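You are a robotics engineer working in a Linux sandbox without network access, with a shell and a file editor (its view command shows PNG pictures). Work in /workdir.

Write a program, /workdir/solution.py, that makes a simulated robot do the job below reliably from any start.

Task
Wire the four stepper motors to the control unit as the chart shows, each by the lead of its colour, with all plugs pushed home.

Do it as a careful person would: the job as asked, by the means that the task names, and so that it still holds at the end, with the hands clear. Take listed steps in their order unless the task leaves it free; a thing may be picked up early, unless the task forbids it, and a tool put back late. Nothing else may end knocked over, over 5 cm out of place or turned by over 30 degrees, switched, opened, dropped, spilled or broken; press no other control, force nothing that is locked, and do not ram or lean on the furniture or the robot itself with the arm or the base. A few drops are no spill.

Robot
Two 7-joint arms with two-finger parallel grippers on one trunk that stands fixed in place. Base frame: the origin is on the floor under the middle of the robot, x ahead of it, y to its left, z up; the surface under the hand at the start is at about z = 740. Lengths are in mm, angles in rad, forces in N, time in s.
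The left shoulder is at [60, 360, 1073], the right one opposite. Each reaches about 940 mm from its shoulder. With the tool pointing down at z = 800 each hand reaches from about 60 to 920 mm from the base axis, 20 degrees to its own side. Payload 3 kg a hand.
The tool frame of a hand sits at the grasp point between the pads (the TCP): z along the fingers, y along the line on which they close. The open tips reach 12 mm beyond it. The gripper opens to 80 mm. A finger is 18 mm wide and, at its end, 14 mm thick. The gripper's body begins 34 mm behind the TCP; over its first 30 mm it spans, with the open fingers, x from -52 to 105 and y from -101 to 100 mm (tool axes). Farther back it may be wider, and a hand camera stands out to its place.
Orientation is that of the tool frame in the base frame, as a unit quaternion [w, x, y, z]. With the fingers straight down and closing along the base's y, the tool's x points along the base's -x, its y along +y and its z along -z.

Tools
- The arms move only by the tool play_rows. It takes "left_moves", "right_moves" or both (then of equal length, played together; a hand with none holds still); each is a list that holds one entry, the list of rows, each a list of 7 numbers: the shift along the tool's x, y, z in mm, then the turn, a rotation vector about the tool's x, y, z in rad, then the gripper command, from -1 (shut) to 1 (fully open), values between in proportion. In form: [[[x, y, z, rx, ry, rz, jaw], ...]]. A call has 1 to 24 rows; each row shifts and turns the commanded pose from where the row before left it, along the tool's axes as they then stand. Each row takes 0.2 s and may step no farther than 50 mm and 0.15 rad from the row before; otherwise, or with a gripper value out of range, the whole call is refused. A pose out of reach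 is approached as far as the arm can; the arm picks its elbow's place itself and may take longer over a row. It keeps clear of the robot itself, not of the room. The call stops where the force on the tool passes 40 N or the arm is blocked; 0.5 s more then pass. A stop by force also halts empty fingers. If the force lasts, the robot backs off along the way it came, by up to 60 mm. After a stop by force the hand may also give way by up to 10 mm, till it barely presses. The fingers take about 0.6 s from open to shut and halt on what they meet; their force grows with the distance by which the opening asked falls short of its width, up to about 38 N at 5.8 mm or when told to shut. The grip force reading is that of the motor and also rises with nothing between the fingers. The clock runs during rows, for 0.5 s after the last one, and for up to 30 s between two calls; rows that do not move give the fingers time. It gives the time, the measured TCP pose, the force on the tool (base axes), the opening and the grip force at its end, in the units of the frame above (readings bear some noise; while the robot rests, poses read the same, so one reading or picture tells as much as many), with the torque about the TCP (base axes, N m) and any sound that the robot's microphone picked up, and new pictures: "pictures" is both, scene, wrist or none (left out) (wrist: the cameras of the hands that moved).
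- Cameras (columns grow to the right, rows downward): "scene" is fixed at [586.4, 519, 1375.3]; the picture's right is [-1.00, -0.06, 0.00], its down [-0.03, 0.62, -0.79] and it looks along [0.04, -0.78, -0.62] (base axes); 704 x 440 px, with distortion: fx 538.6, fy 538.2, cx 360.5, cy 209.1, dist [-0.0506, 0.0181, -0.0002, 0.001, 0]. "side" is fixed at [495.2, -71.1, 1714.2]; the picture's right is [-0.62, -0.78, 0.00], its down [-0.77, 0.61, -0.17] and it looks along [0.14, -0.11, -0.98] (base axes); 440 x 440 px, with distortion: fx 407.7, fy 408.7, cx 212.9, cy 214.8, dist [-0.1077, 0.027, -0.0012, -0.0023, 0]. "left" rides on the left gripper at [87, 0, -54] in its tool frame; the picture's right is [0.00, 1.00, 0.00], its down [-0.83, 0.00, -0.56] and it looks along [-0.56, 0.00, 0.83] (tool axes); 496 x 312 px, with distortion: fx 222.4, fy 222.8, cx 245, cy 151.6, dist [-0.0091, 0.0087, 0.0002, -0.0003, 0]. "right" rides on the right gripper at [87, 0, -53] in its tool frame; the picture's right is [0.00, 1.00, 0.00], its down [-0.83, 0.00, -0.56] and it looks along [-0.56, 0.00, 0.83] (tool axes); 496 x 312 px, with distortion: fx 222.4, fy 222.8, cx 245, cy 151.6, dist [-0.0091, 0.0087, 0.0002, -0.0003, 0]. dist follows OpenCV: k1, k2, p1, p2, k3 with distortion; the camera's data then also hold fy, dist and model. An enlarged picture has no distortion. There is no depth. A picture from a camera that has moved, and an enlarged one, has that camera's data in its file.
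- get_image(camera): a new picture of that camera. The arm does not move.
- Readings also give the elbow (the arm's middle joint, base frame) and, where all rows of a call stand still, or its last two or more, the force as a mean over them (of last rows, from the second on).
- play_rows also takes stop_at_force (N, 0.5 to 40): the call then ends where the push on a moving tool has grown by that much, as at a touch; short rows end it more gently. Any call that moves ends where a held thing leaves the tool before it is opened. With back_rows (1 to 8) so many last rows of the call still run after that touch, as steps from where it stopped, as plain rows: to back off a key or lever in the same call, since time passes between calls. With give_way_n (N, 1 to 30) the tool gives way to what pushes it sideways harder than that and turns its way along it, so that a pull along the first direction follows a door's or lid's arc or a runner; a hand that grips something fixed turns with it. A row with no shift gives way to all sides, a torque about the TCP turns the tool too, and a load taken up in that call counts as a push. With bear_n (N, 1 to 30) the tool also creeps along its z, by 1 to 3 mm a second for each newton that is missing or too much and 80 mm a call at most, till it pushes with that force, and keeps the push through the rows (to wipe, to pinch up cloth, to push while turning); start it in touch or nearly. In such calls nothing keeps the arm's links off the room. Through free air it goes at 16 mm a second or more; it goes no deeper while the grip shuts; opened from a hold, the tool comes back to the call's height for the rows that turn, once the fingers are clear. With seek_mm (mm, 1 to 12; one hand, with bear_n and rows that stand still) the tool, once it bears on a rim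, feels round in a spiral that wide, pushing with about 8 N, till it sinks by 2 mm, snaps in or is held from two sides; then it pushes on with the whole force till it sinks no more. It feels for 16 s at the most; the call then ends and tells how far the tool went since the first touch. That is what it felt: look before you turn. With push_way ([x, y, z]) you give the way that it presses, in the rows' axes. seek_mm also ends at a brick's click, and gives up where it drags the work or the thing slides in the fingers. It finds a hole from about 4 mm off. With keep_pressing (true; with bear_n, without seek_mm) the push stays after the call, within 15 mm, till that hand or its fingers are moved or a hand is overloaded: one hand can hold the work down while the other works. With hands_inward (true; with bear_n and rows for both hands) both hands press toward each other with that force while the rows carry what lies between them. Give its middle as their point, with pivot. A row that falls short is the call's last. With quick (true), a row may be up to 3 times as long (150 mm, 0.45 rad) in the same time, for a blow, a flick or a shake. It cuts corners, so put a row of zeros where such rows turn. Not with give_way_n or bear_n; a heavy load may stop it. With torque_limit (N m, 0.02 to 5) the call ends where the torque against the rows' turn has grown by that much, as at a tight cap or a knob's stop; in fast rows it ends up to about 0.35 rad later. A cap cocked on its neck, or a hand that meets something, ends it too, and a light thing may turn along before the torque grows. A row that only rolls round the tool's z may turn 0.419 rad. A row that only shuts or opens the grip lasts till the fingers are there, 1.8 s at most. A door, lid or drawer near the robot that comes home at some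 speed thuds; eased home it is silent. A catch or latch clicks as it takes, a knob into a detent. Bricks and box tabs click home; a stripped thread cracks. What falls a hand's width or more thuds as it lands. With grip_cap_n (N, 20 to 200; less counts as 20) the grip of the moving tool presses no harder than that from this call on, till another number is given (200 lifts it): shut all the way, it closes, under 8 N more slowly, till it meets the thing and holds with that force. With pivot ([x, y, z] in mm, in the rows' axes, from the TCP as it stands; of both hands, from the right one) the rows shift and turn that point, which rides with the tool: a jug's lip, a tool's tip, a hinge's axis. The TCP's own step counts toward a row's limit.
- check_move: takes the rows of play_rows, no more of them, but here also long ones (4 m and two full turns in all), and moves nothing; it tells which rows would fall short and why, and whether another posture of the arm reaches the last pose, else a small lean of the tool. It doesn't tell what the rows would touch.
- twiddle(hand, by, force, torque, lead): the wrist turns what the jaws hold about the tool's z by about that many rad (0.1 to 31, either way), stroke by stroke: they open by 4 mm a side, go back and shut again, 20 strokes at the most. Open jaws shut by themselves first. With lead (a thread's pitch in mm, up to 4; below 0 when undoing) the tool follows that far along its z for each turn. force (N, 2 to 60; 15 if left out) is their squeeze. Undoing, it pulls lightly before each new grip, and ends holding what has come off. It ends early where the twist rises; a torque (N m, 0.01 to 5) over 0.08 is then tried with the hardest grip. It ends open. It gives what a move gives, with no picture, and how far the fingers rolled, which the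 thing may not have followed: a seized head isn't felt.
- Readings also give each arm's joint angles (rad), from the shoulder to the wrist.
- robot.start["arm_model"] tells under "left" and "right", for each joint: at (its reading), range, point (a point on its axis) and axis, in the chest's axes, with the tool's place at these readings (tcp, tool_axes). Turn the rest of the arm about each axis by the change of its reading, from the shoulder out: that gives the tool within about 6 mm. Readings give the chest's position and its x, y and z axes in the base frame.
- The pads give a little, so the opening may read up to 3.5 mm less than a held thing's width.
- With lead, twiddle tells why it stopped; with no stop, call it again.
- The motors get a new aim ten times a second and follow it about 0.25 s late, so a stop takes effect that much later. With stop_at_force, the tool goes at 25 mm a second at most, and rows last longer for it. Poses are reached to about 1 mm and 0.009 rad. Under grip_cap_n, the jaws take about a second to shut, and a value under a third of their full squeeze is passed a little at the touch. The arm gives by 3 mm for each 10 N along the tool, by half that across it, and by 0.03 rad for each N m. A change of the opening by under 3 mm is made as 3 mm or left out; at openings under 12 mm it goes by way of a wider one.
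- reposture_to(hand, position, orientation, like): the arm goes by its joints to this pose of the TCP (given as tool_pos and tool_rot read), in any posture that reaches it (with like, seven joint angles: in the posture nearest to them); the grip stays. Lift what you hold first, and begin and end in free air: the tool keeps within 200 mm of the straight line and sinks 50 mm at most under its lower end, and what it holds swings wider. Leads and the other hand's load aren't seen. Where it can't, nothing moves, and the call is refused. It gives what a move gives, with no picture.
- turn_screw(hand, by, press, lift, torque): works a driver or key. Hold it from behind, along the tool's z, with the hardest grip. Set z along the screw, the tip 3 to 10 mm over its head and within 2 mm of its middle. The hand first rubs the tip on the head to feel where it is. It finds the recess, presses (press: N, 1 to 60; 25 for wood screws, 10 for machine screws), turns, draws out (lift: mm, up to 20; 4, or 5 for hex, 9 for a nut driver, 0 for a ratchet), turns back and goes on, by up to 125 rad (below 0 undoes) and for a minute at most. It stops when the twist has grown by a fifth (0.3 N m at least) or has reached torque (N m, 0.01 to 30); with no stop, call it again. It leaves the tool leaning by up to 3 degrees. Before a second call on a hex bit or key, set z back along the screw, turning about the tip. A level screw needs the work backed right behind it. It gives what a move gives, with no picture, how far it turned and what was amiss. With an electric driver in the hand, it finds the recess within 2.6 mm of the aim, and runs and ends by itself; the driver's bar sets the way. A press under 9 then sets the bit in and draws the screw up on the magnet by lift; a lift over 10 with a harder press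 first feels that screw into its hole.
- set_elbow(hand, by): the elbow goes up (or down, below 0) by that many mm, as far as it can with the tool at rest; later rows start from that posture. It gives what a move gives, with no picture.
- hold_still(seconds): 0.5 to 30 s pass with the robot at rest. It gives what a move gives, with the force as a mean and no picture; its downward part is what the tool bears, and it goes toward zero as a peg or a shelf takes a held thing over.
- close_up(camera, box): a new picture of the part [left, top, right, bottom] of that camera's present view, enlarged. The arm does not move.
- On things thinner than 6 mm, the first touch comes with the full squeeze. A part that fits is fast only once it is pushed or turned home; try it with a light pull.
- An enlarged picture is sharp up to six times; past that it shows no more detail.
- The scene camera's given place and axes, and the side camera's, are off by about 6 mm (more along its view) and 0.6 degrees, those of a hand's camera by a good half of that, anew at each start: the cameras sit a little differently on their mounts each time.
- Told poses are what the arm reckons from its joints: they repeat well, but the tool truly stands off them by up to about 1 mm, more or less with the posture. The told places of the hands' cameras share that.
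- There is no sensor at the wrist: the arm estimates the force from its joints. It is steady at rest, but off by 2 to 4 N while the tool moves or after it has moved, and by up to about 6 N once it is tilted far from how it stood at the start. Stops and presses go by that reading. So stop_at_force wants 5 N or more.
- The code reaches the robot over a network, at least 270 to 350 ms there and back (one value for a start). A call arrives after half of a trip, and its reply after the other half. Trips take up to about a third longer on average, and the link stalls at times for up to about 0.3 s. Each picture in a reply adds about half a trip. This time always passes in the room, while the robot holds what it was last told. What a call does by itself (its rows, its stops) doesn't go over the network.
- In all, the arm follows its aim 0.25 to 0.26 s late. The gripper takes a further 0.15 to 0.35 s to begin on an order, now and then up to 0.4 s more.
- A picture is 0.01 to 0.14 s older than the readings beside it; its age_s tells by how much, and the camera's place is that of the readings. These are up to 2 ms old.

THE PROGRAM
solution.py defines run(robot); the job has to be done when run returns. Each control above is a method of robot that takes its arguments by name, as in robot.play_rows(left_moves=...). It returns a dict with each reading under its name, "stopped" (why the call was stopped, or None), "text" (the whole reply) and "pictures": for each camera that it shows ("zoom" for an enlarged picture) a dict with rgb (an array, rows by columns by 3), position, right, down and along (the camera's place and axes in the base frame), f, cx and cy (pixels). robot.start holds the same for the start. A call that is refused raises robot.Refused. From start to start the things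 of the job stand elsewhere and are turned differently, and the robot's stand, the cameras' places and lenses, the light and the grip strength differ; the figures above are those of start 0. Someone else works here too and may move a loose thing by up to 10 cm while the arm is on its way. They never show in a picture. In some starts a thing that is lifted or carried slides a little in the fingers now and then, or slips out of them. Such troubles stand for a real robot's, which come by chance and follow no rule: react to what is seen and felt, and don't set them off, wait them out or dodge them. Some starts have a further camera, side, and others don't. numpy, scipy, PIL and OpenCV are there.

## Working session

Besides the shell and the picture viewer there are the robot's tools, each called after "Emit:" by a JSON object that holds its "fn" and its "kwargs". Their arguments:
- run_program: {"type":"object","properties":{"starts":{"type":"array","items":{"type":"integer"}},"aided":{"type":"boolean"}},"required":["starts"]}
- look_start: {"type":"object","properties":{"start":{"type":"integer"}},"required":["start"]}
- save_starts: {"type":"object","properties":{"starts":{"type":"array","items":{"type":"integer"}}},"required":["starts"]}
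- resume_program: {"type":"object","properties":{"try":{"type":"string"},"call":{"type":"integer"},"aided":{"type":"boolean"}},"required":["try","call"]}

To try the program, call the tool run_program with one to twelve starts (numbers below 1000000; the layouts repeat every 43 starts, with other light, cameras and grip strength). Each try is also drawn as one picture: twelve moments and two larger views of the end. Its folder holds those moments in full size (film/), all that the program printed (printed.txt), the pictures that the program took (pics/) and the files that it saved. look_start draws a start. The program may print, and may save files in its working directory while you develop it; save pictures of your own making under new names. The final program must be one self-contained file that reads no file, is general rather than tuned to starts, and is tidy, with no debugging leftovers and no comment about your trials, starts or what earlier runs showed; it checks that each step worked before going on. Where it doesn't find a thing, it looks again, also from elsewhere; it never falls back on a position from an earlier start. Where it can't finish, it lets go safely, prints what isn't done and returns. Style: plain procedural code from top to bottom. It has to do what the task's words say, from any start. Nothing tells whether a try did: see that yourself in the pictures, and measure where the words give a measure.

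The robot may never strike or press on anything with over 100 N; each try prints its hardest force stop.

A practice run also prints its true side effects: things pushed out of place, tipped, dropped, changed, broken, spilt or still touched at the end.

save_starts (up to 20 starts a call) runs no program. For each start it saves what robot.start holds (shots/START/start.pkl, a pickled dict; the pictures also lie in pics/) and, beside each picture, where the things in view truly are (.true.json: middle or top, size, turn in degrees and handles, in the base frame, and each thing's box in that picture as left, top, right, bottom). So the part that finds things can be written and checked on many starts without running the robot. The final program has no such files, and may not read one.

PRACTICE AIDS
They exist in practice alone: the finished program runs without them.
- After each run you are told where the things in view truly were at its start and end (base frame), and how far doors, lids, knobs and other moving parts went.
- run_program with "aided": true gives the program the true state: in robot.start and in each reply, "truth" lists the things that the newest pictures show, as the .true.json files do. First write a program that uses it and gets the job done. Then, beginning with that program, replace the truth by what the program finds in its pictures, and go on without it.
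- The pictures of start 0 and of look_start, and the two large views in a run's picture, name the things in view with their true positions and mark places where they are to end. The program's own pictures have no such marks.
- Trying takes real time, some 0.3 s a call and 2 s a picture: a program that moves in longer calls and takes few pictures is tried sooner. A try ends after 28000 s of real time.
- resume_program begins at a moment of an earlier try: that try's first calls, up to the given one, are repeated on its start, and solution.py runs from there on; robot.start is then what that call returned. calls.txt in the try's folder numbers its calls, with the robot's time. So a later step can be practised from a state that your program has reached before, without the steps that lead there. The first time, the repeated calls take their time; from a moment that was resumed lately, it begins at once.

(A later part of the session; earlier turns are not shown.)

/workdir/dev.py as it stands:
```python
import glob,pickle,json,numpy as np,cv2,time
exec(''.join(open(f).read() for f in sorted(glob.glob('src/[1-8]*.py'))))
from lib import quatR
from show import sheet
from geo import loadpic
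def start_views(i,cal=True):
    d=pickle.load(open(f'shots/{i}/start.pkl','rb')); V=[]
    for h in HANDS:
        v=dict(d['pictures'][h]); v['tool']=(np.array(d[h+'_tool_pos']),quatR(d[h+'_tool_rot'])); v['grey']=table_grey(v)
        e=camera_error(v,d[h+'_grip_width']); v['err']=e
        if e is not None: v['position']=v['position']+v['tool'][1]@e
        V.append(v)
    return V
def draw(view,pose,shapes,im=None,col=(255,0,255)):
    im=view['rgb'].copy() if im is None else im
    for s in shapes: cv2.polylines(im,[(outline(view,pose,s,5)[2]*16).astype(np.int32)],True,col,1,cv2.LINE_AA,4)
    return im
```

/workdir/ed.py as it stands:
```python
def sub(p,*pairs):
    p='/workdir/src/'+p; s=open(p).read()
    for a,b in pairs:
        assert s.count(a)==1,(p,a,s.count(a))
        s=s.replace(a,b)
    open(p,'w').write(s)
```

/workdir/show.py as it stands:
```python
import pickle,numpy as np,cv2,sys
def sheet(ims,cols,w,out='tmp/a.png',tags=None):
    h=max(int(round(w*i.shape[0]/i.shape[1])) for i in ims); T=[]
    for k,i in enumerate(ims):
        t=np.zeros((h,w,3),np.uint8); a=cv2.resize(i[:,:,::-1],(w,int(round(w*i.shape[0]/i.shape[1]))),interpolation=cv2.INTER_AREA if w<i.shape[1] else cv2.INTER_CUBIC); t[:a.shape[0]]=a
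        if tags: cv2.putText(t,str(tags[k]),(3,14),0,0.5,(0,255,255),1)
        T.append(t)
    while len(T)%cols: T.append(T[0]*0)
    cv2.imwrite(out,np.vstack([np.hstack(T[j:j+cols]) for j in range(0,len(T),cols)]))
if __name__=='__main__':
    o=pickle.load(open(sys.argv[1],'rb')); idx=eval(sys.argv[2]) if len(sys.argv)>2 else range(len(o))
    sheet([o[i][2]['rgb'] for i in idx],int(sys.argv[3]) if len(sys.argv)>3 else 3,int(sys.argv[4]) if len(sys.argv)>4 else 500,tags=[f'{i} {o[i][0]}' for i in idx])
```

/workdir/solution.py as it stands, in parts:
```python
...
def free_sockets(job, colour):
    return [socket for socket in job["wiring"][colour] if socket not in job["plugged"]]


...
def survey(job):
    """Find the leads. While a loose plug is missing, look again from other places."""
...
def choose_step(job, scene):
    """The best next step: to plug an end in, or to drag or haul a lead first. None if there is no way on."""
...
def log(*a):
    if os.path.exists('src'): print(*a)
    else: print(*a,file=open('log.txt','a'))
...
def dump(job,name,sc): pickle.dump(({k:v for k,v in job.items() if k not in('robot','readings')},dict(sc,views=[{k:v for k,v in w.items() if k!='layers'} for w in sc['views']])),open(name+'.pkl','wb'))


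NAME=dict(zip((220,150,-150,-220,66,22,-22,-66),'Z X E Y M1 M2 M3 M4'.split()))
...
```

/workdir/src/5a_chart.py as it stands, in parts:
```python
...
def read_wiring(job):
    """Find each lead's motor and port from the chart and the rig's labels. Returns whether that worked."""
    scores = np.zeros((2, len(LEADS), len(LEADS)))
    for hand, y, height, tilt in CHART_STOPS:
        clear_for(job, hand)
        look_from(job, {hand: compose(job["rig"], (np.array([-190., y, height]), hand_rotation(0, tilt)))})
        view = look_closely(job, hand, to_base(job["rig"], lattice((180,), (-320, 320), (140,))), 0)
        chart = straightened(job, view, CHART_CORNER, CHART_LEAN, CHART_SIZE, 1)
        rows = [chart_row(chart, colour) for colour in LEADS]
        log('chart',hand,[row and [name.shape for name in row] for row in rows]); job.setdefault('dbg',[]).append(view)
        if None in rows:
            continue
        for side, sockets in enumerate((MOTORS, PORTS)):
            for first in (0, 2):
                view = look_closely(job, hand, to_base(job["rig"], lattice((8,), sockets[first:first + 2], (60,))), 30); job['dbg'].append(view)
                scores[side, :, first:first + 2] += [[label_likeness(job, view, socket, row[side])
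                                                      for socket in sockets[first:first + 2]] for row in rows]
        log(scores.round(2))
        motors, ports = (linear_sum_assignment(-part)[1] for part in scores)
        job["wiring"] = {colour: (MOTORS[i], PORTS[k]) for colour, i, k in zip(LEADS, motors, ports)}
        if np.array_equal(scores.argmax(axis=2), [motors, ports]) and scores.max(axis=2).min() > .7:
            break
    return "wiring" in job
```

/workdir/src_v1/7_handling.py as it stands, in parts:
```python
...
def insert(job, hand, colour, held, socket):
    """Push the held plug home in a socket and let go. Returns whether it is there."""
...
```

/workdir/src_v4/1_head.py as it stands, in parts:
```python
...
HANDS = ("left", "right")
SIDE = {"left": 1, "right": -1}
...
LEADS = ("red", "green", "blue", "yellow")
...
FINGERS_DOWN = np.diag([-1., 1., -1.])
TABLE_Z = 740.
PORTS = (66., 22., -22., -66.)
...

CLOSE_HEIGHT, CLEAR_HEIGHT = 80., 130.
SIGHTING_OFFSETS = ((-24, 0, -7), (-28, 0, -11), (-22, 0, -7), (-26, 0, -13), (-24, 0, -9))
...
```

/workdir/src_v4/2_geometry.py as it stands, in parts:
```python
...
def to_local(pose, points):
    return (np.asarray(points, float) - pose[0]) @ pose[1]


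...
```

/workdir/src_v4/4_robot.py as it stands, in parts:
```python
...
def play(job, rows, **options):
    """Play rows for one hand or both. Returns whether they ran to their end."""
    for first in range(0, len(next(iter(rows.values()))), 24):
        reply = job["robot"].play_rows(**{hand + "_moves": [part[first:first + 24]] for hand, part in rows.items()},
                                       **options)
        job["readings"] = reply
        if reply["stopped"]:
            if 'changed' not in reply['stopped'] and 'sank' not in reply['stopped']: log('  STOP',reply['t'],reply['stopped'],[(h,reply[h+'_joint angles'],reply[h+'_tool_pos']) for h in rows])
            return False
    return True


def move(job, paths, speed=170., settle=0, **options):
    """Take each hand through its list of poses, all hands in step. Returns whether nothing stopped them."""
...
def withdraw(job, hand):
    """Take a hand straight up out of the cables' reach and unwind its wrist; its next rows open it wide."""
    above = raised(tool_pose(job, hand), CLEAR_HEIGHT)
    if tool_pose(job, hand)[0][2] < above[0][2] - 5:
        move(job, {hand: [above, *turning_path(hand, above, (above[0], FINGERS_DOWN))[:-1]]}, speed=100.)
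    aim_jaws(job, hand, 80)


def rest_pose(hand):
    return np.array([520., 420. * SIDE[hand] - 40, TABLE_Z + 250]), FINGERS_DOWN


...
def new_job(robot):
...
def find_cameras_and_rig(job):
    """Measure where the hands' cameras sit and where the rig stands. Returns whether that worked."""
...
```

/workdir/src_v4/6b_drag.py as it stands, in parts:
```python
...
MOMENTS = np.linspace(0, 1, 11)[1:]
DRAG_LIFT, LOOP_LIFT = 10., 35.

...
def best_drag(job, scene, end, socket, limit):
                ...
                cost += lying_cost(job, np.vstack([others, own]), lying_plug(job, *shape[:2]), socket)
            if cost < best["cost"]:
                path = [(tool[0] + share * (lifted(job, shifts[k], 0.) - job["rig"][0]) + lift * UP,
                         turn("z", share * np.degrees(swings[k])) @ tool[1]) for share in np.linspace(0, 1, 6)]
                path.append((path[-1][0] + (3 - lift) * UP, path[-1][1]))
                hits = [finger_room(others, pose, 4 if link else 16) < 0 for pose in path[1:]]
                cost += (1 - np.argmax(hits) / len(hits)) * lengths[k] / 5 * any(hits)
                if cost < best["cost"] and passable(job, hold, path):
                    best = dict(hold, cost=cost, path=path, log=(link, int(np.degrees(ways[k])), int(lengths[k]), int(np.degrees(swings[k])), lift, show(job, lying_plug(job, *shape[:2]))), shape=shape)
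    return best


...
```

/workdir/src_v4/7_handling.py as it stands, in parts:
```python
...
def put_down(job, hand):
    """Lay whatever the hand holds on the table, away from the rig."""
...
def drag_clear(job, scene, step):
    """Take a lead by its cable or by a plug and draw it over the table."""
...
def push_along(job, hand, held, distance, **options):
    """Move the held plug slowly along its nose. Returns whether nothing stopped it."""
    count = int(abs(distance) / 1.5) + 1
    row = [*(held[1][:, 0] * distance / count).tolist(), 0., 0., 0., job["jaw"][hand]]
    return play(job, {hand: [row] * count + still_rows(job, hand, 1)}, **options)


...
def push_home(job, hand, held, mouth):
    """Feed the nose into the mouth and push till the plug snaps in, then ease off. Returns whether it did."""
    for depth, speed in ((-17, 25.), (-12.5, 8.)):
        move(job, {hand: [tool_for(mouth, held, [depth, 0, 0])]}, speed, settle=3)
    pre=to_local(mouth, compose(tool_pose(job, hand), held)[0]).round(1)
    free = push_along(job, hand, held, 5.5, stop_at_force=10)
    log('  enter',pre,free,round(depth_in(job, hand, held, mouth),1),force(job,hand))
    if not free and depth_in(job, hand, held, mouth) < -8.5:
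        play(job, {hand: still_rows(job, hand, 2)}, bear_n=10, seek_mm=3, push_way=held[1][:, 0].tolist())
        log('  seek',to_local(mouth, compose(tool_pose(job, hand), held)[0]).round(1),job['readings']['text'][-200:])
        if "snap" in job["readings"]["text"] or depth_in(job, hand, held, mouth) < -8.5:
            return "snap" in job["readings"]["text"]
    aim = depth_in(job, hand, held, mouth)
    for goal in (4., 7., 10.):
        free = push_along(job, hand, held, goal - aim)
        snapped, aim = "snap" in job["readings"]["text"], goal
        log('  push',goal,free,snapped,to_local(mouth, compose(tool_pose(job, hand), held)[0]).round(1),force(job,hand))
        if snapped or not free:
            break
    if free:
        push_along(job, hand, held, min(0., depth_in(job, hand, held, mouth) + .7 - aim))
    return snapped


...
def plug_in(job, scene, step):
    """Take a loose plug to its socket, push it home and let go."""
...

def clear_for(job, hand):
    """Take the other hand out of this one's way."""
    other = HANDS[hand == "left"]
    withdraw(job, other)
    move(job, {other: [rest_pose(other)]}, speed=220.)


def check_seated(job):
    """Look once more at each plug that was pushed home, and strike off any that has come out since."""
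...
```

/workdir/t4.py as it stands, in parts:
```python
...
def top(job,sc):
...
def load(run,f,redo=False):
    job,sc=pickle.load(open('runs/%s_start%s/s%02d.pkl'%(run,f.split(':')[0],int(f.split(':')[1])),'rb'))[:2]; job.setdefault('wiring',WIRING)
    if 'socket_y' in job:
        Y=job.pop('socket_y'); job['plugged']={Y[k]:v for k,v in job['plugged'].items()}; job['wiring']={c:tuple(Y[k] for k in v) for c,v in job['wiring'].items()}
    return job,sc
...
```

```bash
cd /workdir; grep -l "35.0" runs/0{19,20,21,22,23,24}_*/log.txt 2>/dev/null | while read f; do echo $f; grep "^DO drag.*35.0" $f; done; cat t5.py; cat t4.py; cat ed.py; cat lg.py
```

```text
runs/019_start12/log.txt
DO drag red X left 23.5 (8, 239, 50, 35, 35.0, '(-115 99 6|-78 0 0)')
runs/019_start14/log.txt
DO drag red X left 33.7 (8, 210, 85, 0, 35.0, '(-96 127 6|-63 0 0)')
runs/019_start27/log.txt
runs/019_start5/log.txt
runs/021_start1/log.txt
runs/021_start19/log.txt
runs/021_start20/log.txt
runs/021_start7/log.txt
runs/024_start49/log.txt
runs/024_start55/log.txt
DO drag red X left 23.7 (17, 300, 50, -35, 35.0, '(-146 88 6|-114 0 0)')
runs/024_start57/log.txt
DO drag red X left 25.6 (9, 239, 130, -35, 35.0, '(-141 45 6|-81 0 0)')
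runs/024_start61/log.txt
# t5.py RUN start:step... : replan offline with the present code (rereads the scene), draws the plan
from t4 import *
import os,dev
V='-v' in sys.argv
if not V: dev.log=lambda *a:None
ims=[];tags=[]
for f in [a for a in sys.argv[1:] if a[0]!='-']:
    if '/' not in f: run=f; continue
    run,f=f.split('/'); cache='tmp/c_%s_%s.pkl'%(run,f)
    if os.path.exists(cache) and '-r' not in sys.argv: job,sc,im=pickle.load(open(cache,'rb'))
    else:
        job,sc=load(run,f); job.setdefault('tried',[]); sc=read_scene(job,sc['views']); im=top(job,sc); del sc['views']; pickle.dump((job,sc,im),open(cache,'wb'))
    t=time.time(); st=choose_step(job,sc); d=st and '%s %s %s %.0f'%('drag' if 'path' in st else 'plug',st.get('socket'),st['hand'][0],st['cost'])
    print(run,f,'%.0fs'%(time.time()-t),d,st and st.get('log',''),sc['covered'] or '')
    px=lambda z:np.int32(np.stack([380-z.imag,20-z.real],-1))
    if st and 'path' in st:
        st.setdefault('shape',np.zeros(2,complex)); cv2.polylines(im,[px(st['shape'])],False,(255,255,255),1); cv2.polylines(im,[px(st['shape'][:2])],False,(255,255,255),5)
        cv2.polylines(im,[px(flat(job,np.array([p[0] for p in st['path']])))],False,(255,0,255),2)
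    if st: cv2.polylines(im,[px(flat(job,to_base(st['tool'],[[0,-22,0],[0,22,0]])))],False,(0,255,255),2)
    ims.append(im); tags.append('%s %s'%(f,d))
sheet(ims,2 if len(ims)<5 else 3,780 if len(ims)<5 else 540,tags=tags)
from dev import *
import sys,warnings; warnings.simplefilter('ignore')
WIRING={'red':('X','M1'),'green':('Y','M2'),'blue':('Z','M3'),'yellow':('E','M4')}
def ortho(job,views,z=3):
    g=to_base(job['rig'],lattice(np.arange(20,-270,-1.),np.arange(380,-400,-1.),(z,))).reshape(290,780,3)
    S=[]
    for v in views:
        p=project(v,g); im=cv2.remap(balanced(v),np.float32(p[...,0]),np.float32(p[...,1]),cv2.INTER_LINEAR); im[~visible(v,p)]=np.nan; S.append(im)
    return np.uint8(np.clip(np.nan_to_num(np.nanmedian(S,axis=0))*75,0,255))
COL=dict(red=(255,120,120),green=(120,255,120),blue=(140,170,255),yellow=(255,255,120))
def top(job,sc):
    im=ortho(job,sc['views']); px=lambda P:np.int32(np.stack([380-to_local(job['rig'],P)[...,1],20-to_local(job['rig'],P)[...,0]],-1))
    for c in sc['cables']:
        if len(sc['cables'][c]): cv2.polylines(im,[px(sc['cables'][c])],False,COL[c],1)
    for e in sc['ends']:
        cv2.polylines(im,[px(to_base(e['plug'],[[10,0,0],[0,8,0],[-26,8,0],[-26,-8,0],[0,-8,0]]))],True,(255,255,255) if e['seen'] else (255,0,255),1)
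    for t in sc['things']: cv2.circle(im,px(t).tolist(),4,(255,0,255),1)
    for s in job['plugged']: cv2.circle(im,px(socket_pose(job,s)[0]).tolist(),6,(255,255,255),-1)
    return im
def load(run,f,redo=False):
    job,sc=pickle.load(open('runs/%s_start%s/s%02d.pkl'%(run,f.split(':')[0],int(f.split(':')[1])),'rb'))[:2]; job.setdefault('wiring',WIRING)
    if 'socket_y' in job:
        Y=job.pop('socket_y'); job['plugged']={Y[k]:v for k,v in job['plugged'].items()}; job['wiring']={c:tuple(Y[k] for k in v) for c,v in job['wiring'].items()}
    return job,sc
if __name__=='__main__':
  ims=[]; redo='-r' in sys.argv; A=[a for a in sys.argv[2:] if a[0]!='-']
  for f in A:
    job,sc=load(sys.argv[1],f); t=time.time()
    if redo: sc=read_scene(job,sc['views']); print(f,round(time.time()-t,1))
    ims.append(top(job,sc))
  sheet(ims,2 if len(A)<9 else 3,780 if len(A)<9 else 560,tags=A)
def sub(p,*pairs):
    p='/workdir/src/'+p; s=open(p).read()
    for a,b in pairs:
        assert s.count(a)==1,(p,a,s.count(a))
        s=s.replace(a,b)
    open(p,'w').write(s)
import sys,re
# compact log: lg.py RUN start [start...]  (-v: keep planner lines)
run=sys.argv[1]; V='-v' in sys.argv
for s in [a for a in sys.argv[2:] if a[0]!='-']:
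    st,_,rng=s.partition(':'); print('####',st); n=0; out=[]
    lo,hi=map(int,rng.split('-')) if rng else (0,99)
    for l in open('runs/%s_start%s/log.txt'%(run,st)):
        l=l.rstrip()
        if l.startswith('=='): n=int(l.split()[1]); out.append([n,'']); continue
        if not out: continue
        t=l.split()
        if not t: continue
        f=lambda x:[float(v) for v in re.findall(r'-?\d+\.?\d*',x)]
        if l.startswith('   '):
            if V: out[-1][1]+='\n     '+l.strip()
            continue
        if t[0]=='DO': out[-1][1]+=('\n   ' if V else '')+' '.join(t[1:]); continue
        if t[0] in('see','held','socket','elbow','elbow->','chest','stopped'):
            if t[0]=='elbow->' and abs(int(t[1]))>30: out[-1][1]+=' ELBOW '+t[1]
            if t[0]=='see' and abs(f(l)[-1])>25: out[-1][1]+=' SIDE'+l[l.index('('):]
            if t[0]=='held' and f(l)[-2]<.6: out[-1][1]+=' HELD?'+l[6:]
            continue
        if t[0]=='cable' and f(l)[-1]>.6 or t[0]=='dragged' and t[-1]=='None' or t[0]=='pinch' and 1.5<f(l)[0]<3.1: continue
        if t[0]=='recheck':
            if t[-1]=='None' or abs(f(l)[-1]-f(l)[-2])>.8: out[-1][1]+=' '+l
            continue
        if t[0]=='down' and abs(f(l)[2])<1.6: continue
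        if t[0]=='grasp' and float(t[1])<8 and not V: continue
        if t[0]=='shut' and 14.8<float(t[1])<15.5: continue
        if t[0]=='enter' and 'True' in l: continue
        if t[0]=='push' and t[1:4]==['4.0','True','True']: continue
        if t[0]=='seated' and 'seated' in out[-1][1]: continue
        if t[0]=='seated': out[-1][1]+=' seated %.1f'%f(l)[0]; continue
        if t[0]=='seek': out[-1][1]+=' seek'; continue
        if t[0]=='STOP': l=l[:230] if V else re.sub(r'stopped in row \d+|the commanded pose.*','',l[:130])
        if t[0]=='down': l=l[:l.index(']')+1]
        out[-1][1]+=' | '+re.sub(r' +',' ',l.strip())
    for n,l in out:
        if lo<=n<=hi and l: print(n,l) if V or not re.fullmatch(r'plug \w+ \w+ \w+ [\d.-]+ seated [\d.-]+',l) else print(n,l.split()[2]+l.split()[3][0],end='; ')
```

```bash
cd /workdir; ls runs/024_start57 | head -50; python3 - <<'E'
import json,glob
for s in (12,14,22):
    f=sorted(glob.glob(f'shots/{s}/pics/*scene*.true.json'))[0]
    for t in json.load(open(f)) if isinstance(json.load(open(f)),list) else json.load(open(f))['things']:
        if 'nut' in json.dumps(t): print(s,t)
E
```

```text
calls.txt
film
film.png
log.txt
pics
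printed.txt
s00.pkl
s01.pkl
s02.pkl
s03.pkl
s04.pkl
s05.pkl
s06.pkl
s07.pkl
s08.pkl
s09.pkl
s10.pkl
s11.pkl
s12.pkl
s13.pkl
s14.pkl
s15.pkl
s16.pkl
solution.py
12 {'name': 'levelling nut', 'centre': [641.0, 298.0, 747.0], 'size': [34.0, 34.0, 14.0], 'yaw': 0.0, 'tilt': 0, 'foot_top_z': [740.0, 754.0], 'box': [287, 411, 308, 434]}
12 {'name': 'levelling nut', 'centre': [641.0, 373.0, 747.0], 'size': [34.0, 34.0, 14.0], 'yaw': 0.0, 'tilt': 0, 'foot_top_z': [740.0, 754.0]}
12 {'name': 'levelling nut', 'centre': [713.0, 310.0, 747.0], 'size': [34.0, 34.0, 14.0], 'yaw': 0.0, 'tilt': 0, 'foot_top_z': [740.0, 754.0], 'box': [244, 402, 265, 424]}
12 {'name': 'levelling nut', 'centre': [713.0, 385.0, 747.0], 'size': [34.0, 34.0, 14.0], 'yaw': 0.0, 'tilt': 0, 'foot_top_z': [740.0, 754.0]}
14 {'name': 'levelling nut', 'centre': [641.0, 298.0, 747.0], 'size': [34.0, 34.0, 14.0], 'yaw': 0.0, 'tilt': 0, 'foot_top_z': [740.0, 754.0], 'box': [211, 381, 238, 408]}
14 {'name': 'levelling nut', 'centre': [641.0, 373.0, 747.0], 'size': [34.0, 34.0, 14.0], 'yaw': 0.0, 'tilt': 0, 'foot_top_z': [740.0, 754.0], 'box': [164, 421, 194, 445]}
14 {'name': 'levelling nut', 'centre': [713.0, 310.0, 747.0], 'size': [34.0, 34.0, 14.0], 'yaw': 0.0, 'tilt': 0, 'foot_top_z': [740.0, 754.0], 'box': [165, 362, 193, 387]}
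14 {'name': 'levelling nut', 'centre': [713.0, 385.0, 747.0], 'size': [34.0, 34.0, 14.0], 'yaw': 0.0, 'tilt': 0, 'foot_top_z': [740.0, 754.0], 'box': [118, 399, 148, 426]}
22 {'name': 'levelling nut', 'centre': [641.0, 298.0, 747.0], 'size': [34.0, 34.0, 14.0], 'yaw': 0.0, 'tilt': 0, 'foot_top_z': [740.0, 754.0], 'box': [280, 395, 311, 424]}
22 {'name': 'levelling nut', 'centre': [641.0, 373.0, 747.0], 'size': [34.0, 34.0, 14.0], 'yaw': 0.0, 'tilt': 0, 'foot_top_z': [740.0, 754.0], 'box': [255, 443, 271, 446]}
22 {'name': 'levelling nut', 'centre': [713.0, 310.0, 747.0], 'size': [34.0, 34.0, 14.0], 'yaw': 0.0, 'tilt': 0, 'foot_top_z': [740.0, 754.0], 'box': [219, 385, 250, 412]}
22 {'name': 'levelling nut', 'centre': [713.0, 385.0, 747.0], 'size': [34.0, 34.0, 14.0], 'yaw': 0.0, 'tilt': 0, 'foot_top_z': [740.0, 754.0], 'box': [178, 430, 212, 446]}
```

```bash
cd /workdir; for r in 019_start12 019_start14 024_start55 024_start57; do grep -B30 "^DO drag.*35.0" runs/$r/log.txt | grep "==" | tail -1; done; ls tmp/c_024* 2>/dev/null | head; cat dev.py
```

```text
== 3 t 191.5 E M2 Y
== 7 t 409.2 E M3 M2 Y
== 3 t 206.8 E M2 Y
== 7 t 418.9 E M3 M2 Y
import glob,pickle,json,numpy as np,cv2,time
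exec(''.join(open(f).read() for f in sorted(glob.glob('src/[1-8]*.py'))))
from lib import quatR
from show import sheet
from geo import loadpic
def start_views(i,cal=True):
    d=pickle.load(open(f'shots/{i}/start.pkl','rb')); V=[]
    for h in HANDS:
        v=dict(d['pictures'][h]); v['tool']=(np.array(d[h+'_tool_pos']),quatR(d[h+'_tool_rot'])); v['grey']=table_grey(v)
        e=camera_error(v,d[h+'_grip_width']); v['err']=e
        if e is not None: v['position']=v['position']+v['tool'][1]@e
        V.append(v)
    return V
def draw(view,pose,shapes,im=None,col=(255,0,255)):
    im=view['rgb'].copy() if im is None else im
    for s in shapes: cv2.polylines(im,[(outline(view,pose,s,5)[2]*16).astype(np.int32)],True,col,1,cv2.LINE_AA,4)
    return im
```

```bash
cd /workdir; export OMP_NUM_THREADS=1; cat > t10.py <<'E'
from t4 import *
ims=[];tags=[]
for run,f in [a.split('/') for a in sys.argv[1:]]:
    job,sc=load(run,f); ims.append(top(job,sc)[:,:480]); tags.append(run+' '+f)
    print(run,f,to_local(job['rig'],np.reshape(sc['things'],(-1,3))).round().tolist())
sheet(ims,4 if len(ims)>4 else 2,480,tags=tags)
E
python3 t10.py 019/12:3 019/12:4 019/14:7 019/14:8 024/55:3 024/55:4 024/57:7 024/57:8
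```

```text
019 12:3 [[-144.0, 328.0, 7.0], [-72.0, 340.0, 7.0], [-136.0, 340.0, 7.0], [-64.0, 352.0, 7.0], [-136.0, 316.0, 12.0], [-152.0, 340.0, 7.0], [-64.0, 328.0, 12.0], [-80.0, 352.0, 7.0], [-56.0, 340.0, 7.0], [-160.0, 328.0, 7.0], [-88.0, 340.0, 7.0], [-128.0, 328.0, 7.0], [-148.0, 308.0, 12.0]]
019 12:4 [[-72.0, 340.0, 7.0], [-144.0, 320.0, 7.0], [-156.0, 316.0, 17.0], [-152.0, 332.0, 7.0], [-64.0, 352.0, 7.0], [-64.0, 328.0, 12.0], [-80.0, 352.0, 7.0], [-136.0, 332.0, 7.0], [-56.0, 340.0, 7.0], [-88.0, 340.0, 7.0]]
019 14:7 [[-140.0, 328.0, 7.0], [-80.0, 336.0, 12.0], [-68.0, 344.0, 7.0], [-152.0, 336.0, 7.0], [-80.0, 352.0, 7.0], [-140.0, 344.0, 7.0], [-68.0, 328.0, 17.0], [-60.0, 356.0, 7.0], [-128.0, 336.0, 7.0]]
019 14:8 [[-144.0, 324.0, 7.0], [-80.0, 340.0, 12.0], [-152.0, 336.0, 12.0], [-68.0, 348.0, 7.0], [-136.0, 336.0, 7.0], [-68.0, 332.0, 12.0], [-80.0, 356.0, 7.0], [-144.0, 348.0, 7.0], [-160.0, 324.0, 7.0], [-56.0, 340.0, 7.0]]
024 55:3 [[-144.0, 324.0, 7.0], [-76.0, 336.0, 7.0], [-68.0, 348.0, 7.0], [-152.0, 336.0, 7.0], [-136.0, 336.0, 7.0], [-84.0, 348.0, 7.0], [-160.0, 324.0, 7.0], [-60.0, 336.0, 7.0]]
024 55:4 [[-76.0, 340.0, 7.0], [-144.0, 320.0, 7.0], [-156.0, 328.0, 7.0], [-144.0, 336.0, 7.0], [-64.0, 348.0, 7.0], [-68.0, 328.0, 12.0], [-76.0, 356.0, 7.0], [-132.0, 328.0, 7.0], [-88.0, 348.0, 7.0]]
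024 57:7 [[-144.0, 324.0, 7.0], [-72.0, 336.0, 7.0], [-152.0, 336.0, 7.0], [-136.0, 336.0, 7.0], [-64.0, 348.0, 7.0], [-80.0, 348.0, 7.0], [-160.0, 324.0, 12.0], [-56.0, 336.0, 7.0]]
024 57:8 [[-72.0, 336.0, 7.0], [-140.0, 304.0, 7.0], [-152.0, 312.0, 7.0], [-64.0, 348.0, 7.0], [-80.0, 348.0, 7.0], [-140.0, 320.0, 7.0], [-128.0, 312.0, 7.0], [-56.0, 336.0, 7.0]]
```

View /workdir/tmp/a.png

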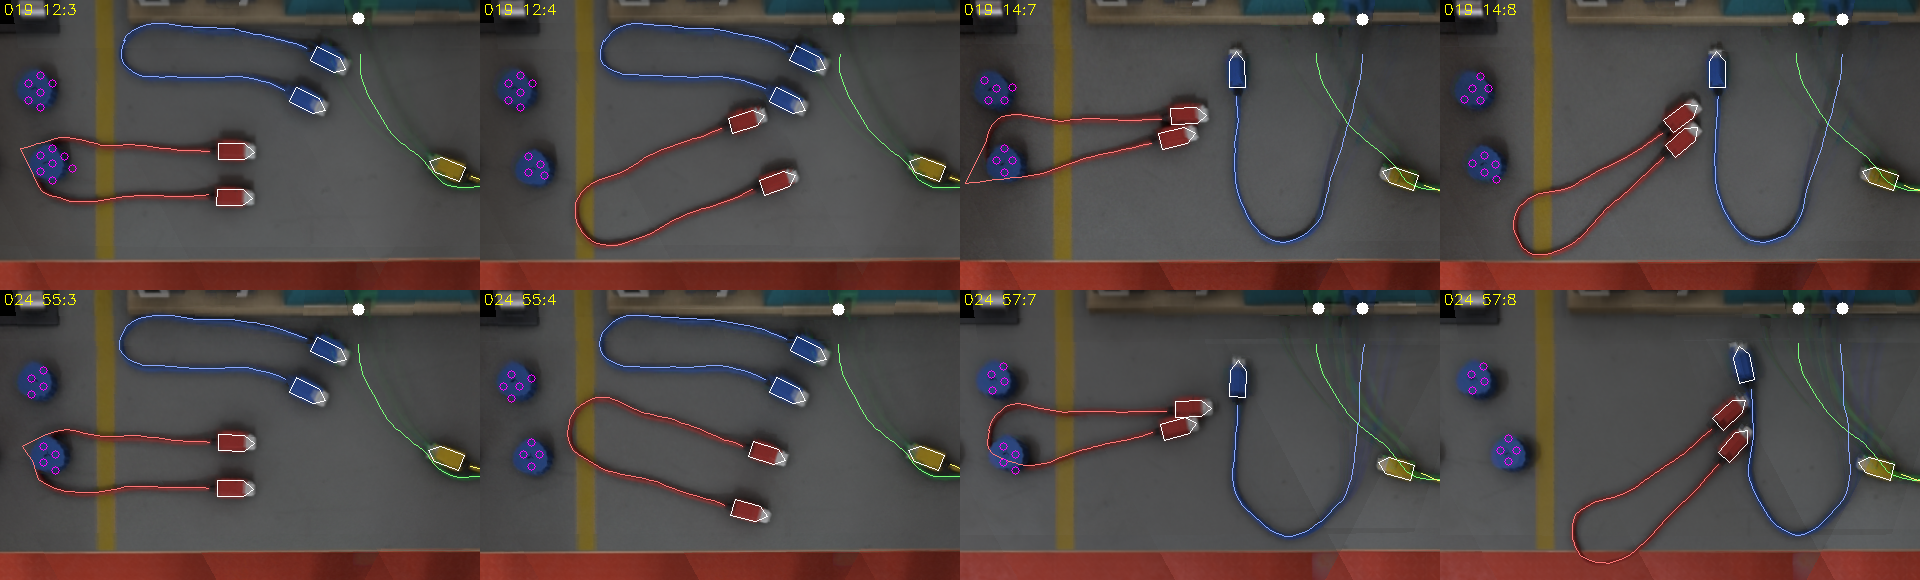

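```bash
cd /workdir; python3 lg.py 024 21 23 24 25 47 49 55 56 57 61 108 69
```

```text
#### 21
0 Er; 1 plug red X left 10.2 | enter [-12.7 0.5 -0.2] False -9.3 [-1.2 0.5 0.1] seek seated 1.1
2 plug blue M3 left 26.1 | grasp 14.4 (-96 39 17|-78 -24 9) seated 0.1
3 plug blue Z left 13.2 | grasp 20.7 (-32 20 17|-5 -24 -9) seated 0.4
4 M2r; 5 Yr; 6 drag yellow M4 right 90.8 (5, 330, 50, 0, 10.0, '(-118 -75 6|76 0 0)')
7 plug yellow M4 right 90.1 | enter [-12.8 0.4 -0.1] False -8.7 [ 0.1 -1.1 2. ] seek seated -0.1
8 drag red M1 right 90.9 (5, 90, 25, 35, 10.0, '(-103 77 6|-50 0 0)')
9 M1l; #### 23
0 Xl; 1 Er; 2 plug blue M3 left 25.3 | grasp 9.4 (-74 111 18|-103 -17 8) | down [ 0.1 -0.3 2.2] seated 0.3
3 Zl; 4 M2r; 5 plug green Y right 7.7 | grasp 8.6 (-28 -111 18|-15 -24 9) seated 0.8
6 drag red M1 right 90.9 (5, 90, 25, 35, 10.0, '(-111 77 6|-53 0 0)')
7 drag yellow M4 right 91.1 (6, 300, 25, -35, 10.0, '(-95 -73 6|51 0 0)')
8 M1l; 9 M4r; #### 24
0 plug red X left 10.4 | push 4.0 True False [ 0.4 -0.7 -0.8] [-9.3 1.4 2.3] | push 7.0 True True [ 2.4 -0.7 -0.9] [-14.3 2.4 3.2] seated 3.0
1 M3l; 2 plug blue Z left 2.1 | push 4.0 True False [-1.5 -0.7 -0.6] [-17.6 3.4 0.4] | push 7.0 True True [ 1.7 -0.8 -0.6] [-15.6 1.8 0. ] seated 3.2
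3 Er; 4 plug green M2 right 24.5 | grasp 9.1 (-77 -129 18|99 -5 -12) | shut 14.8 47.6 seated 1.2
5 Yr; 6 drag red M1 left 91.0 (6, 59, 25, 35, 10.0, '(-115 82 6|-66 0 0)')
7 drag yellow M4 right 91.0 (5, 330, 25, -35, 10.0, '(-105 -75 6|54 0 0)')
8 M4r; 9 plug red M1 left 93.1 | push 4.0 True False [-0.8 -1.2 -0.1] [-20.4 0.4 3.2] | push 7.0 True True [ 0.7 -1.2 -0.2] [-25.4 2.5 3.7] seated 0.4
#### 25
0 Er; 1 plug red X left 17.9 | grasp 10.1 (-152 145 17|-64 -11 8) | enter [-12.6 -0.1 -0.2] False -9.1 [-1.1 -0.2 0.3] seek seated 0.8
2 plug blue Z left 20.2 | no grip
3 plug green M2 right 23.3 | grasp 9.4 (-81 -26 18|89 -1 -12) seated -0.3
4 drag green Y right 3.7 (5, 210, 85, -35, 10.0, '(-42 -76 6|-15 0 0)')
5 Yr; 6 M3l; 7 drag blue Z right 2.4 (3, 150, 85, 0, 10.0, '(-86 107 6|39 0 0)')
8 Zl; 9 M1l; 10 drag yellow M4 right 90.9 (3, 29, 25, -35, 10.0, '(-115 -93 6|61 0 0)')
11 M4r; #### 47
0 Xl; 1 plug green M2 right 26.8 | grasp 13.1 (-71 -32 19|72 -3 -12) | shut 14.8 48.8 seated 0.7
2 drag green Y right 5.8 (6, 210, 130, 0, 10.0, '(-73 -97 6|31 0 0)')
3 Yr; 4 drag yellow E right 22.4 (4, 300, 50, 0, 10.0, '(-100 -123 6|43 0 0)')
5 Er; 6 plug blue M3 left 26.5 | no grip
7 drag blue M3 left 33.5 (12, 150, 50, -35, 10.0, '(-100 86 6|-77 0 0)')
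8 plug blue M3 left 19.6 | shut 14.8 48.7 seated -0.5
9 plug blue Z left 4.3 | shut 14.8 49.3 seated 0.1
10 drag yellow M4 right 90.9 (5, 119, 25, 35, 10.0, '(-185 -29 6|82 0 0)')
11 drag red M1 right 91.0 (5, 239, 50, 0, 10.0, '(-178 5 6|-74 0 0)')
12 plug red M1 left 90.1 | shut 14.8 48.9 seated -0.1
13 drag yellow M4 right 91.0 (5, 59, 25, 35, 10.0, '(-180 -9 6|84 0 0)')
14 M4r; #### 49
0 Xl; 1 plug blue M3 left 32.2 | enter [-12.6 -0.3 0.6] False -8.6 [-1.4 0.9 0.6] seek seated -0.9
2 drag blue Z right 2.6 (5, 150, 85, 35, 10.0, '(-84 97 6|37 0 0)')
3 Zl; 4 plug green M2 right 22.9 | grasp 10.5 (-91 -41 16|102 -1 -12) | enter [-12.2 -0.4 -0.4] False -9.8 [-2.2 1.9 0.7] seek | the right tool went since the first touch: [4.6, -0.1, 0.3] | push 4.0 True False [-1.3 0.4 -0.1] [-10.5 2.4 -1.1] | push 7.0 True True [-0.8 0.4 -0.2] [-8.9 5.7 -0.8] seated -1.7
5 drag green Y right 8.3 (8, 239, 85, -35, 10.0, '(-2 -72 6|5 0 0)')
6 drag green Y right 5.7 (6, 210, 130, 0, 10.0, '(-49 -107 6|20 0 0)')
7 Yr; 8 Er; 9 M4r; 10 M1l; #### 55
0 Er; 1 M2r; 2 Yr; 3 drag red X left 23.7 (17, 300, 50, -35, 35.0, '(-146 88 6|-114 0 0)')
4 Xl; 5 plug blue M3 left 30.6 | grasp 13.1 (-80 77 18|-140 -5 12) | put down 14.8
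6 plug blue M3 right 22.8 | enter [-12.5 -0.3 -0.8] False -9.8 [ 0. -0.5 2.1] seek | the right tool went since the first touch: [3.2, -0.8, -0.4] seated -0.3
7 drag blue Z left 2.0 (6, 150, 50, 0, 10.0, '(-73 74 6|30 0 0)')
8 Zl; 9 M1l; 10 plug yellow M4 right 98.9 | grasp 9.3 (-143 -73 13|66 -11 0) | down [0.3 0.8 3.3] seated -0.0
#### 56
0 Xl; 1 plug green M2 right 23.5 | grasp 10.1 (-79 -33 17|57 -17 -8) | enter [-13. 0.2 -0.2] False -8.4 [-1. 0.4 3.2] seated 0.2
2 drag green Y right 3.5 (6, 210, 130, -35, 10.0, '(-80 -135 6|9 0 0)')
3 Yr; 4 plug yellow E right 14.8 | down [ 0.3 -0.1 1.8] seated 0.5
5 plug blue M3 left 25.2 | grasp 9.7 (-77 58 16|-61 -24 4) seated 0.4
6 drag blue Z left 1.9 (4, 150, 85, 35, 10.0, '(-94 147 6|46 0 0)')
7 Zl; 8 plug yellow M4 right 90.5 | enter [-12.8 -0.5 0.1] False -9.1 [-1.2 -0.2 1.5] seek seated -0.2
9 drag red M1 right 91.3 (6, 59, 50, 35, 10.0, '(-104 80 6|-57 0 0)')
10 M1l; #### 57
0 plug yellow E right 10.0 | put down 14.8
1 Er; 2 M3l; 3 drag blue Z left 6.5 (13, 0, 25, 35, 10.0, '(-66 40 6|-102 0 0)')
4 drag blue Z left 1.7 (5, 150, 85, 0, 10.0, '(-68 79 6|-21 0 0)')
5 plug green M2 right 26.5 | grasp 13.0 (-72 -108 18|53 -17 -8) seated 0.7
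6 Yr; 7 drag red X left 25.6 (9, 239, 130, -35, 35.0, '(-141 45 6|-81 0 0)')
8 drag red X left 22.8 (9, 90, 50, 35, 10.0, '(-112 120 6|-70 0 0)')
9 plug red X left 10.1 | put down 15.0
10 Xl; 11 Zl; 12 drag yellow M4 right 90.9 (5, 330, 25, -35, 10.0, '(-98 -73 6|49 0 0)')
13 drag red M1 left 91.2 (6, 210, 50, -35, 10.0, '(-188 31 6|-79 0 0)')
14 M1l; 15 M4r; #### 61
0 Xl; 1 plug green Y right 22.9 | no grip
2 plug green M2 right 24.1 | grasp 8.2 (-97 -109 19|98 -11 -12) | shut 15.6 37.0 seated 0.6
3 drag blue M3 left 31.5 (0, 210, 50, 0, 10.0, '(-130 86 6|-116 0 0)')
4 M3l; 5 drag yellow E right 37.3 (14, 239, 130, -35, 10.0, '(-43 -124 6|80 0 0)') | down [-0.4 0.1 1.9]
6 Zl; 7 drag yellow E right 27.6 (6, 210, 130, 35, 10.0, '(-171 -197 6|99 0 0)')
8 Er; 9 plug green Y right 5.2 | down [ 0.5 -0.3 3.6] seated 1.1
10 drag yellow M4 right 90.9 (3, 29, 25, -35, 10.0, '(-109 -98 6|58 0 0)')
11 drag red M1 right 91.1 (5, 0, 25, 35, 10.0, '(-113 70 6|-62 0 0)') | down [0.1 0.5 1.6]
12 M1l; 13 M4r; #### 108
0 plug red X left 15.8 | grasp 8.1 (-153 128 13|-98 -11 -0) | down [ 0.1 -0. 2.8] seated 1.7
1 Er; 2 plug blue M3 left 25.0 | grasp 17.4 (-127 43 13|-90 -11 -0) seated 0.4
3 drag blue Z right 3.0 (4, 119, 85, 35, 10.0, '(-67 126 6|34 0 0)')
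4 Zl; 5 M2r; 6 plug green Y right 4.1 | push 4.0 True False [-2.5 -0. 0. ] [-16.9 -0.3 5.3] | push 7.0 True True [ 1.6 -0.3 -0.4] [-18. -1.8 5. ] seated 1.3
7 M1l; 8 drag yellow M4 right 90.9 (5, 270, 25, -35, 10.0, '(-104 -79 7|53 0 0)')
9 M4r; #### 69
0 Xl; 1 Er; 2 plug green M2 right 24.9 | grasp 11.8 (-76 -49 17|68 -24 -9) seated -0.2
3 plug green Y right 7.0 | enter [-12.7 0.1 0.7] False -8.4 [-3.1 -2.2 -2.1] seated 0.6
4 drag blue M3 left 30.9 (0, 150, 50, 0, 10.0, '(-124 117 7|-108 0 0)')
5 M3l; 6 plug blue Z left 5.6 SIDE(-15 82 8|-3 3 89) | tipped
7 plug blue Z left 11.6 | grasp 14.7 (-25 82 15|9 -17 -4) seated 1.4
8 drag yellow M4 right 90.8 (5, 29, 25, -35, 10.0, '(-95 -62 6|47 0 0)')
9 drag red M1 right 91.3 (6, 239, 50, -35, 10.0, '(-171 -5 6|-75 0 0)')
10 M1l; 11 M4r; 
```

```bash
cd /workdir; awk '/^== 0 /,/^== 1 /' runs/024_start57/log.txt | grep -v "^   "; awk '/^== 9 /,/^== 10 /' runs/024_start57/log.txt| grep -v "^   "; awk '/^== 5 /,/^== 6 /' runs/024_start55/log.txt| grep -v "^   "; grep -h "seated" runs/024_start24/log.txt;  grep -h "recheck" runs/024_start24/log.txt runs/024_start49/log.txt
```

```text
== 0 t 21.1
DO plug yellow E right 10.0 
  see ['1.00 1.00', '0.53 0.45'] (-143 -52 5|116 -0 0)
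  grasp 0.4 (-136 -66 14|116 -11 0)
  down [-0.1  0.3  0.5] [-1.  -1.3 -1.7] 
  shut 15.2 36.6
  held [-13.7  -0.   13.1] [-0.7 -4.4 -0.1] 0.6 1.0
  socket [-0.4  0.5  0. ] 1.0
  held [-14.2   0.1  13.4] [-0.4 -5.   0.3] 0.92 1.0
  put down 14.8
== 1 t 82.3
== 9 t 517.8 E M3 M2 Y
DO plug red X left 10.1 
  see ['1.00 1.00', '0.51 0.45'] (-79 136 6|-40 -0 -0)
  grasp 0.4 (-91 146 14|-40 -11 0)
  down [ 0.6  0.3 -0.1] [1.1 2.2 1.1] 
  shut 15.2 36.2
  held [-12.8   0.1  11.5] [-0.5 -8.3  0.2] 0.63 1.0
  put down 15.0
== 10 t 571.2 E M3 M2 Y
== 5 t 324.8 E M2 Y X
DO plug blue M3 left 30.6 
  see ['1.00 0.93', '0.71 0.22'] (-85 62 6|-117 -0 0)
  grasp 13.1 (-80 77 18|-140 -5 12)
  down [-0.1  0.1  0.3] [ 2.  -1.4 -0.4] 
  shut 15.2 37.2
  held [-15.5  -0.3  15.8] [-3.7  4.  -0.3] 0.64 1.0
  put down 14.8
== 6 t 387.2 E M2 Y X
  seated [ 3.  -0.1 -1. ] (6 150 39|1 -2 0) 0.81
  seated [ 0.1 -0.6 -0.2] (2 -23 40|-0 1 -0) 0.99
  seated [ 3.2 -0.6 -0.7] (7 219 40|-0 -0 -0) 1.0
  seated [ 0.7 -0.3  0. ] (0 -151 39|-1 -0 0) 1.0
  seated [ 1.2 -0.4 -0.6] (3 21 39|0 -0 -0) 1.0
  seated [-0.6 -0.4 -0. ] (-1 -221 39|0 0 -0) 1.0
  seated [ 0.3 -0.7 -0.2] (1 -67 39|-0 1 0) 1.0
  seated [ 0.4 -0.3 -0.1] (3 65 40|2 1 0) 1.0
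  seated [ 0.3 -0.5 -0.4] (2 -22 40|-2 0 -0) 1.0
  seated [ 0.3 -0.1 -0.2] (3 66 40|2 1 0) 1.0
  seated [ 2.7 -0.2 -0.7] (6 150 40|0 -3 0) 0.8
  seated [ 3.3 -0.4 -0.8] (7 220 40|0 -0 -0) 1.0
  seated [-0.5 -0.  -0.1] (-1 -220 39|-2 -0 -0) 1.0
  seated [ 0.8 -0.5 -0.4] (0 -151 39|-1 -0 0) 1.0
  seated [-0.  -0.5 -0.3] (1 -66 39|-0 1 0) 1.0
  seated [ 1.1 -0.5 -0.8] (3 21 39|1 -1 -0) 1.0
  recheck -22.0 0.1 0.3
  recheck 66.0 0.4 0.3
  recheck 150.0 3.0 2.7
  recheck 220.0 3.2 3.3
  recheck -220.0 -0.6 -0.5
  recheck -150.0 0.7 0.8
  recheck -66.0 0.3 -0.0
  recheck 22.0 1.2 1.1
  recheck -22.0 -0.9 -0.8
  recheck 66.0 -0.9 -0.9
  recheck 150.0 0.1 0.2
  recheck 220.0 -0.5 -0.9
  recheck -220.0 1.2 1.0
  recheck -150.0 1.3 1.2
  recheck -66.0 0.1 0.2
  recheck 22.0 -1.7 -1.5
```

```bash
cd /workdir; cat > tmp/e1.py <<'E'
import sys; sys.path.insert(0,'/workdir')
from ed import sub
sub('4_robot.py',
("[(h,reply[h+'_joint angles'],reply[h+'_tool_pos']) for h in rows])","[(h,reply[h+'_joint angles'],reply[h+'_tool_pos']) for h in rows]) #DEV"),
('''def rest_pose(hand):
    return np.array([520., 420. * SIDE[hand] - 40, TABLE_Z + 250]), FINGERS_DOWN
''','''def park(job, hand):
    """Take an empty hand away to its own side, well over the table."""
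    withdraw(job, hand)
    move(job, {hand: [(np.array([520., 420. * SIDE[hand] - 40, TABLE_Z + 250]), FINGERS_DOWN)]}, speed=220.)


def clear_for(job, hand):
    """Take the other hand out of this one's way."""
    park(job, HANDS[hand == "left"])
'''))
sub('7_handling.py',
('''def clear_for(job, hand):
    """Take the other hand out of this one's way."""
    other = HANDS[hand == "left"]
    withdraw(job, other)
    move(job, {other: [rest_pose(other)]}, speed=220.)


''',''),
("held)[0]).round(1)\n    free = push_along(job, hand, held, 5.5","held)[0]).round(1) #DEV\n    free = push_along(job, hand, held, 5.5"))
sub('5a_chart.py',
("; job.setdefault('dbg',[]).append(view)",""),
("; job['dbg'].append(view)",""))
sub('6b_drag.py',
("DRAG_LIFT, LOOP_LIFT = 10., 35.","DRAG_LIFT, LOOP_LIFT = 10., 50."),
("best = dict(hold, cost=cost, path=path, log=","best = dict(hold, cost=cost, path=path)\n                    best.update(log="),
("shape=shape)\n","shape=shape) #DEV\n"))
E
python3 tmp/e1.py
cat > src/9_run.py <<'E'
# ---------------------------------------------------------------- the job

def all_plugged(job):
    return len(job["plugged"]) == 2 * len(LEADS)


def take_step(job, scene, step):
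    """Carry out a step, and end with an empty hand also if the robot refuses a move on the way."""
    hand = step["hand"]
    log('DO','drag' if 'path' in step else 'plug',step['colour'],NAME.get(step.get('socket'),'HAUL'),hand,round(step['cost'],1),step.get('log',''))
    clear_for(job, hand)
    try:
        if "path" in step:
            drag_clear(job, scene, step)
        else:
            plug_in(job, scene, step)
    except job["robot"].Refused as refusal:
        print(f"A move was refused: {refusal}")
        if job["jaw"][hand] == -1:
            put_down(job, hand)
    job["tried"].append(step["tool"][0])


def wire_up(job):
    """Survey the table and take the best step, over and over, till all plugs are home or nothing helps."""
    idle = 0
    for _ in range(MOST_STEPS):
        scene = survey(job)
        dump(job,'s%02d'%_,scene); log('==',_,'t',job['readings']['t'],*[NAME[s] for s in job['plugged']]) #DEV
        step = choose_step(job, scene)
        idle = 0 if step else idle + 1
        if step:
            take_step(job, scene, step)
        if all_plugged(job):
            check_seated(job)
        if all_plugged(job) or idle == MOST_IDLE_SURVEYS:
            return


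def report(job):
    """Print what isn't done."""
    if "wiring" not in job:
        print("Not done: no lead is plugged in, as the rig or its chart could not be made out.")
        return
    for colour in LEADS:
        for socket in free_sockets(job, colour):
            print(f"Not done: the {colour} lead is not plugged into its {'port' if socket in PORTS else 'motor'}.")
    if all_plugged(job):
        print("All four motors are wired, with all plugs pushed home.")


def run(robot):
    job = new_job(robot)
    try:
        if find_cameras_and_rig(job) and read_wiring(job):
            wire_up(job)
    except robot.Refused as refusal:
        print(f"A move was refused: {refusal}")
    for hand in HANDS:
        with contextlib.suppress(robot.Refused):
            park(job, hand)
    report(job)
E
python3 - <<'E'
import sys; sys.path.insert(0,'/workdir')
from ed import sub
sub('1_head.py',("CLOSE_HEIGHT, CLEAR_HEIGHT = 80., 130.","MOST_STEPS, MOST_IDLE_SURVEYS = 40, 3\nCLOSE_HEIGHT, CLEAR_HEIGHT = 80., 130."))
E
cat > final.py <<'E'
# final.py [out] : the tidy program, without any logging
import glob,re,sys
parts=[]
for f in sorted(glob.glob('/workdir/src/[1-79]*.py')):
    parts.append(''.join(l for l in open(f) if not l.lstrip().startswith('log(') and '#DEV' not in l).strip('\n'))
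s='\n\n\n'.join(parts)+'\n'
compile(s,'x','exec'); assert not re.search(r'(?<![.\w])(log|show|dump)\(|NAME\b|dbg',s)
open(sys.argv[1] if len(sys.argv)>1 else '/workdir/solution.py','w').write(s)
print(len(s.splitlines()),'lines'); [print('LONG',i+1,len(l),l.strip()[:60]) for i,l in enumerate(s.splitlines()) if len(l)>120]
E
python3 final.py tmp/final.py; ./build.sh; python3 -m pyflakes tmp/final.py 2>&1 | head
```

```text
1566 lines
LONG 86 123 return np.linalg.norm(np.reshape(points, (-1, 1, 3)) - np.re
LONG 224 122 for (points, normals, _), polygons, channel in zip((body, no
LONG 309 124 lambda at, reach: [falling_edges(view, at, points, -normals,
LONG 488 122 view.update(position=place + tool[1] @ job["camera_error"][h
LONG 570 136 for height in range(38, 54, 2) for stretch in (.85, .92, 1.,
LONG 634 126 job["paint"] = ys[ndimage.binary_dilation(ndimage.binary_ope
LONG 642 122 line = lattice(np.arange(job["table_edge"], 150, .5), np.ara
LONG 661 127 points = to_base(job["rig"], lattice(np.arange(job["table_ed
LONG 692 131 return sum(weight * mean_over_views(views, layer, centres[:,
LONG 730 125 totals = (scores[parents] + mean_over_views(views, "thin " +
LONG 733 121 _, first = np.unique(np.column_stack([ends / 1.5, 4 * yaw, 4
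LONG 876 122 HAND_BODY = np.vstack([lattice((-21, 0, 21), np.linspace(-10
LONG 880 123 PLUG_POINTS = np.vstack([lattice(np.linspace(-26, 0, 5), (-8
LONG 953 126 return to_local(tool, plug[0]) * [1, 0, 1], FINGERS_DOWN @ t
LONG 1051 122 forces = np.hstack([pull.real, pull.imag])[:, None] @ motion
LONG 1129 135 plugs = flat(job, np.reshape([body_middle(other["plug"]) for
LONG 1145 122 others = np.vstack(obstacles(dict(scene, ends=[other for oth
LONG 1162 128 costs = hold["cost"] + lengths[possible] / 25 + 2 * abs(swin
LONG 1185 121 arc = to_base(job["rig"], [[-10, y + 20 * side, 170], [-25, 
LONG 1232 123 places = flat(job, np.reshape([body_middle(other["plug"]) fo
LONG 1312 133 points = np.vstack([to_base(compose(tool_pose(job, hand), he
LONG 1482 123 if held is None or mouth is None or angle_between(before[1],
built
python3.13: No module named pyflakes
```

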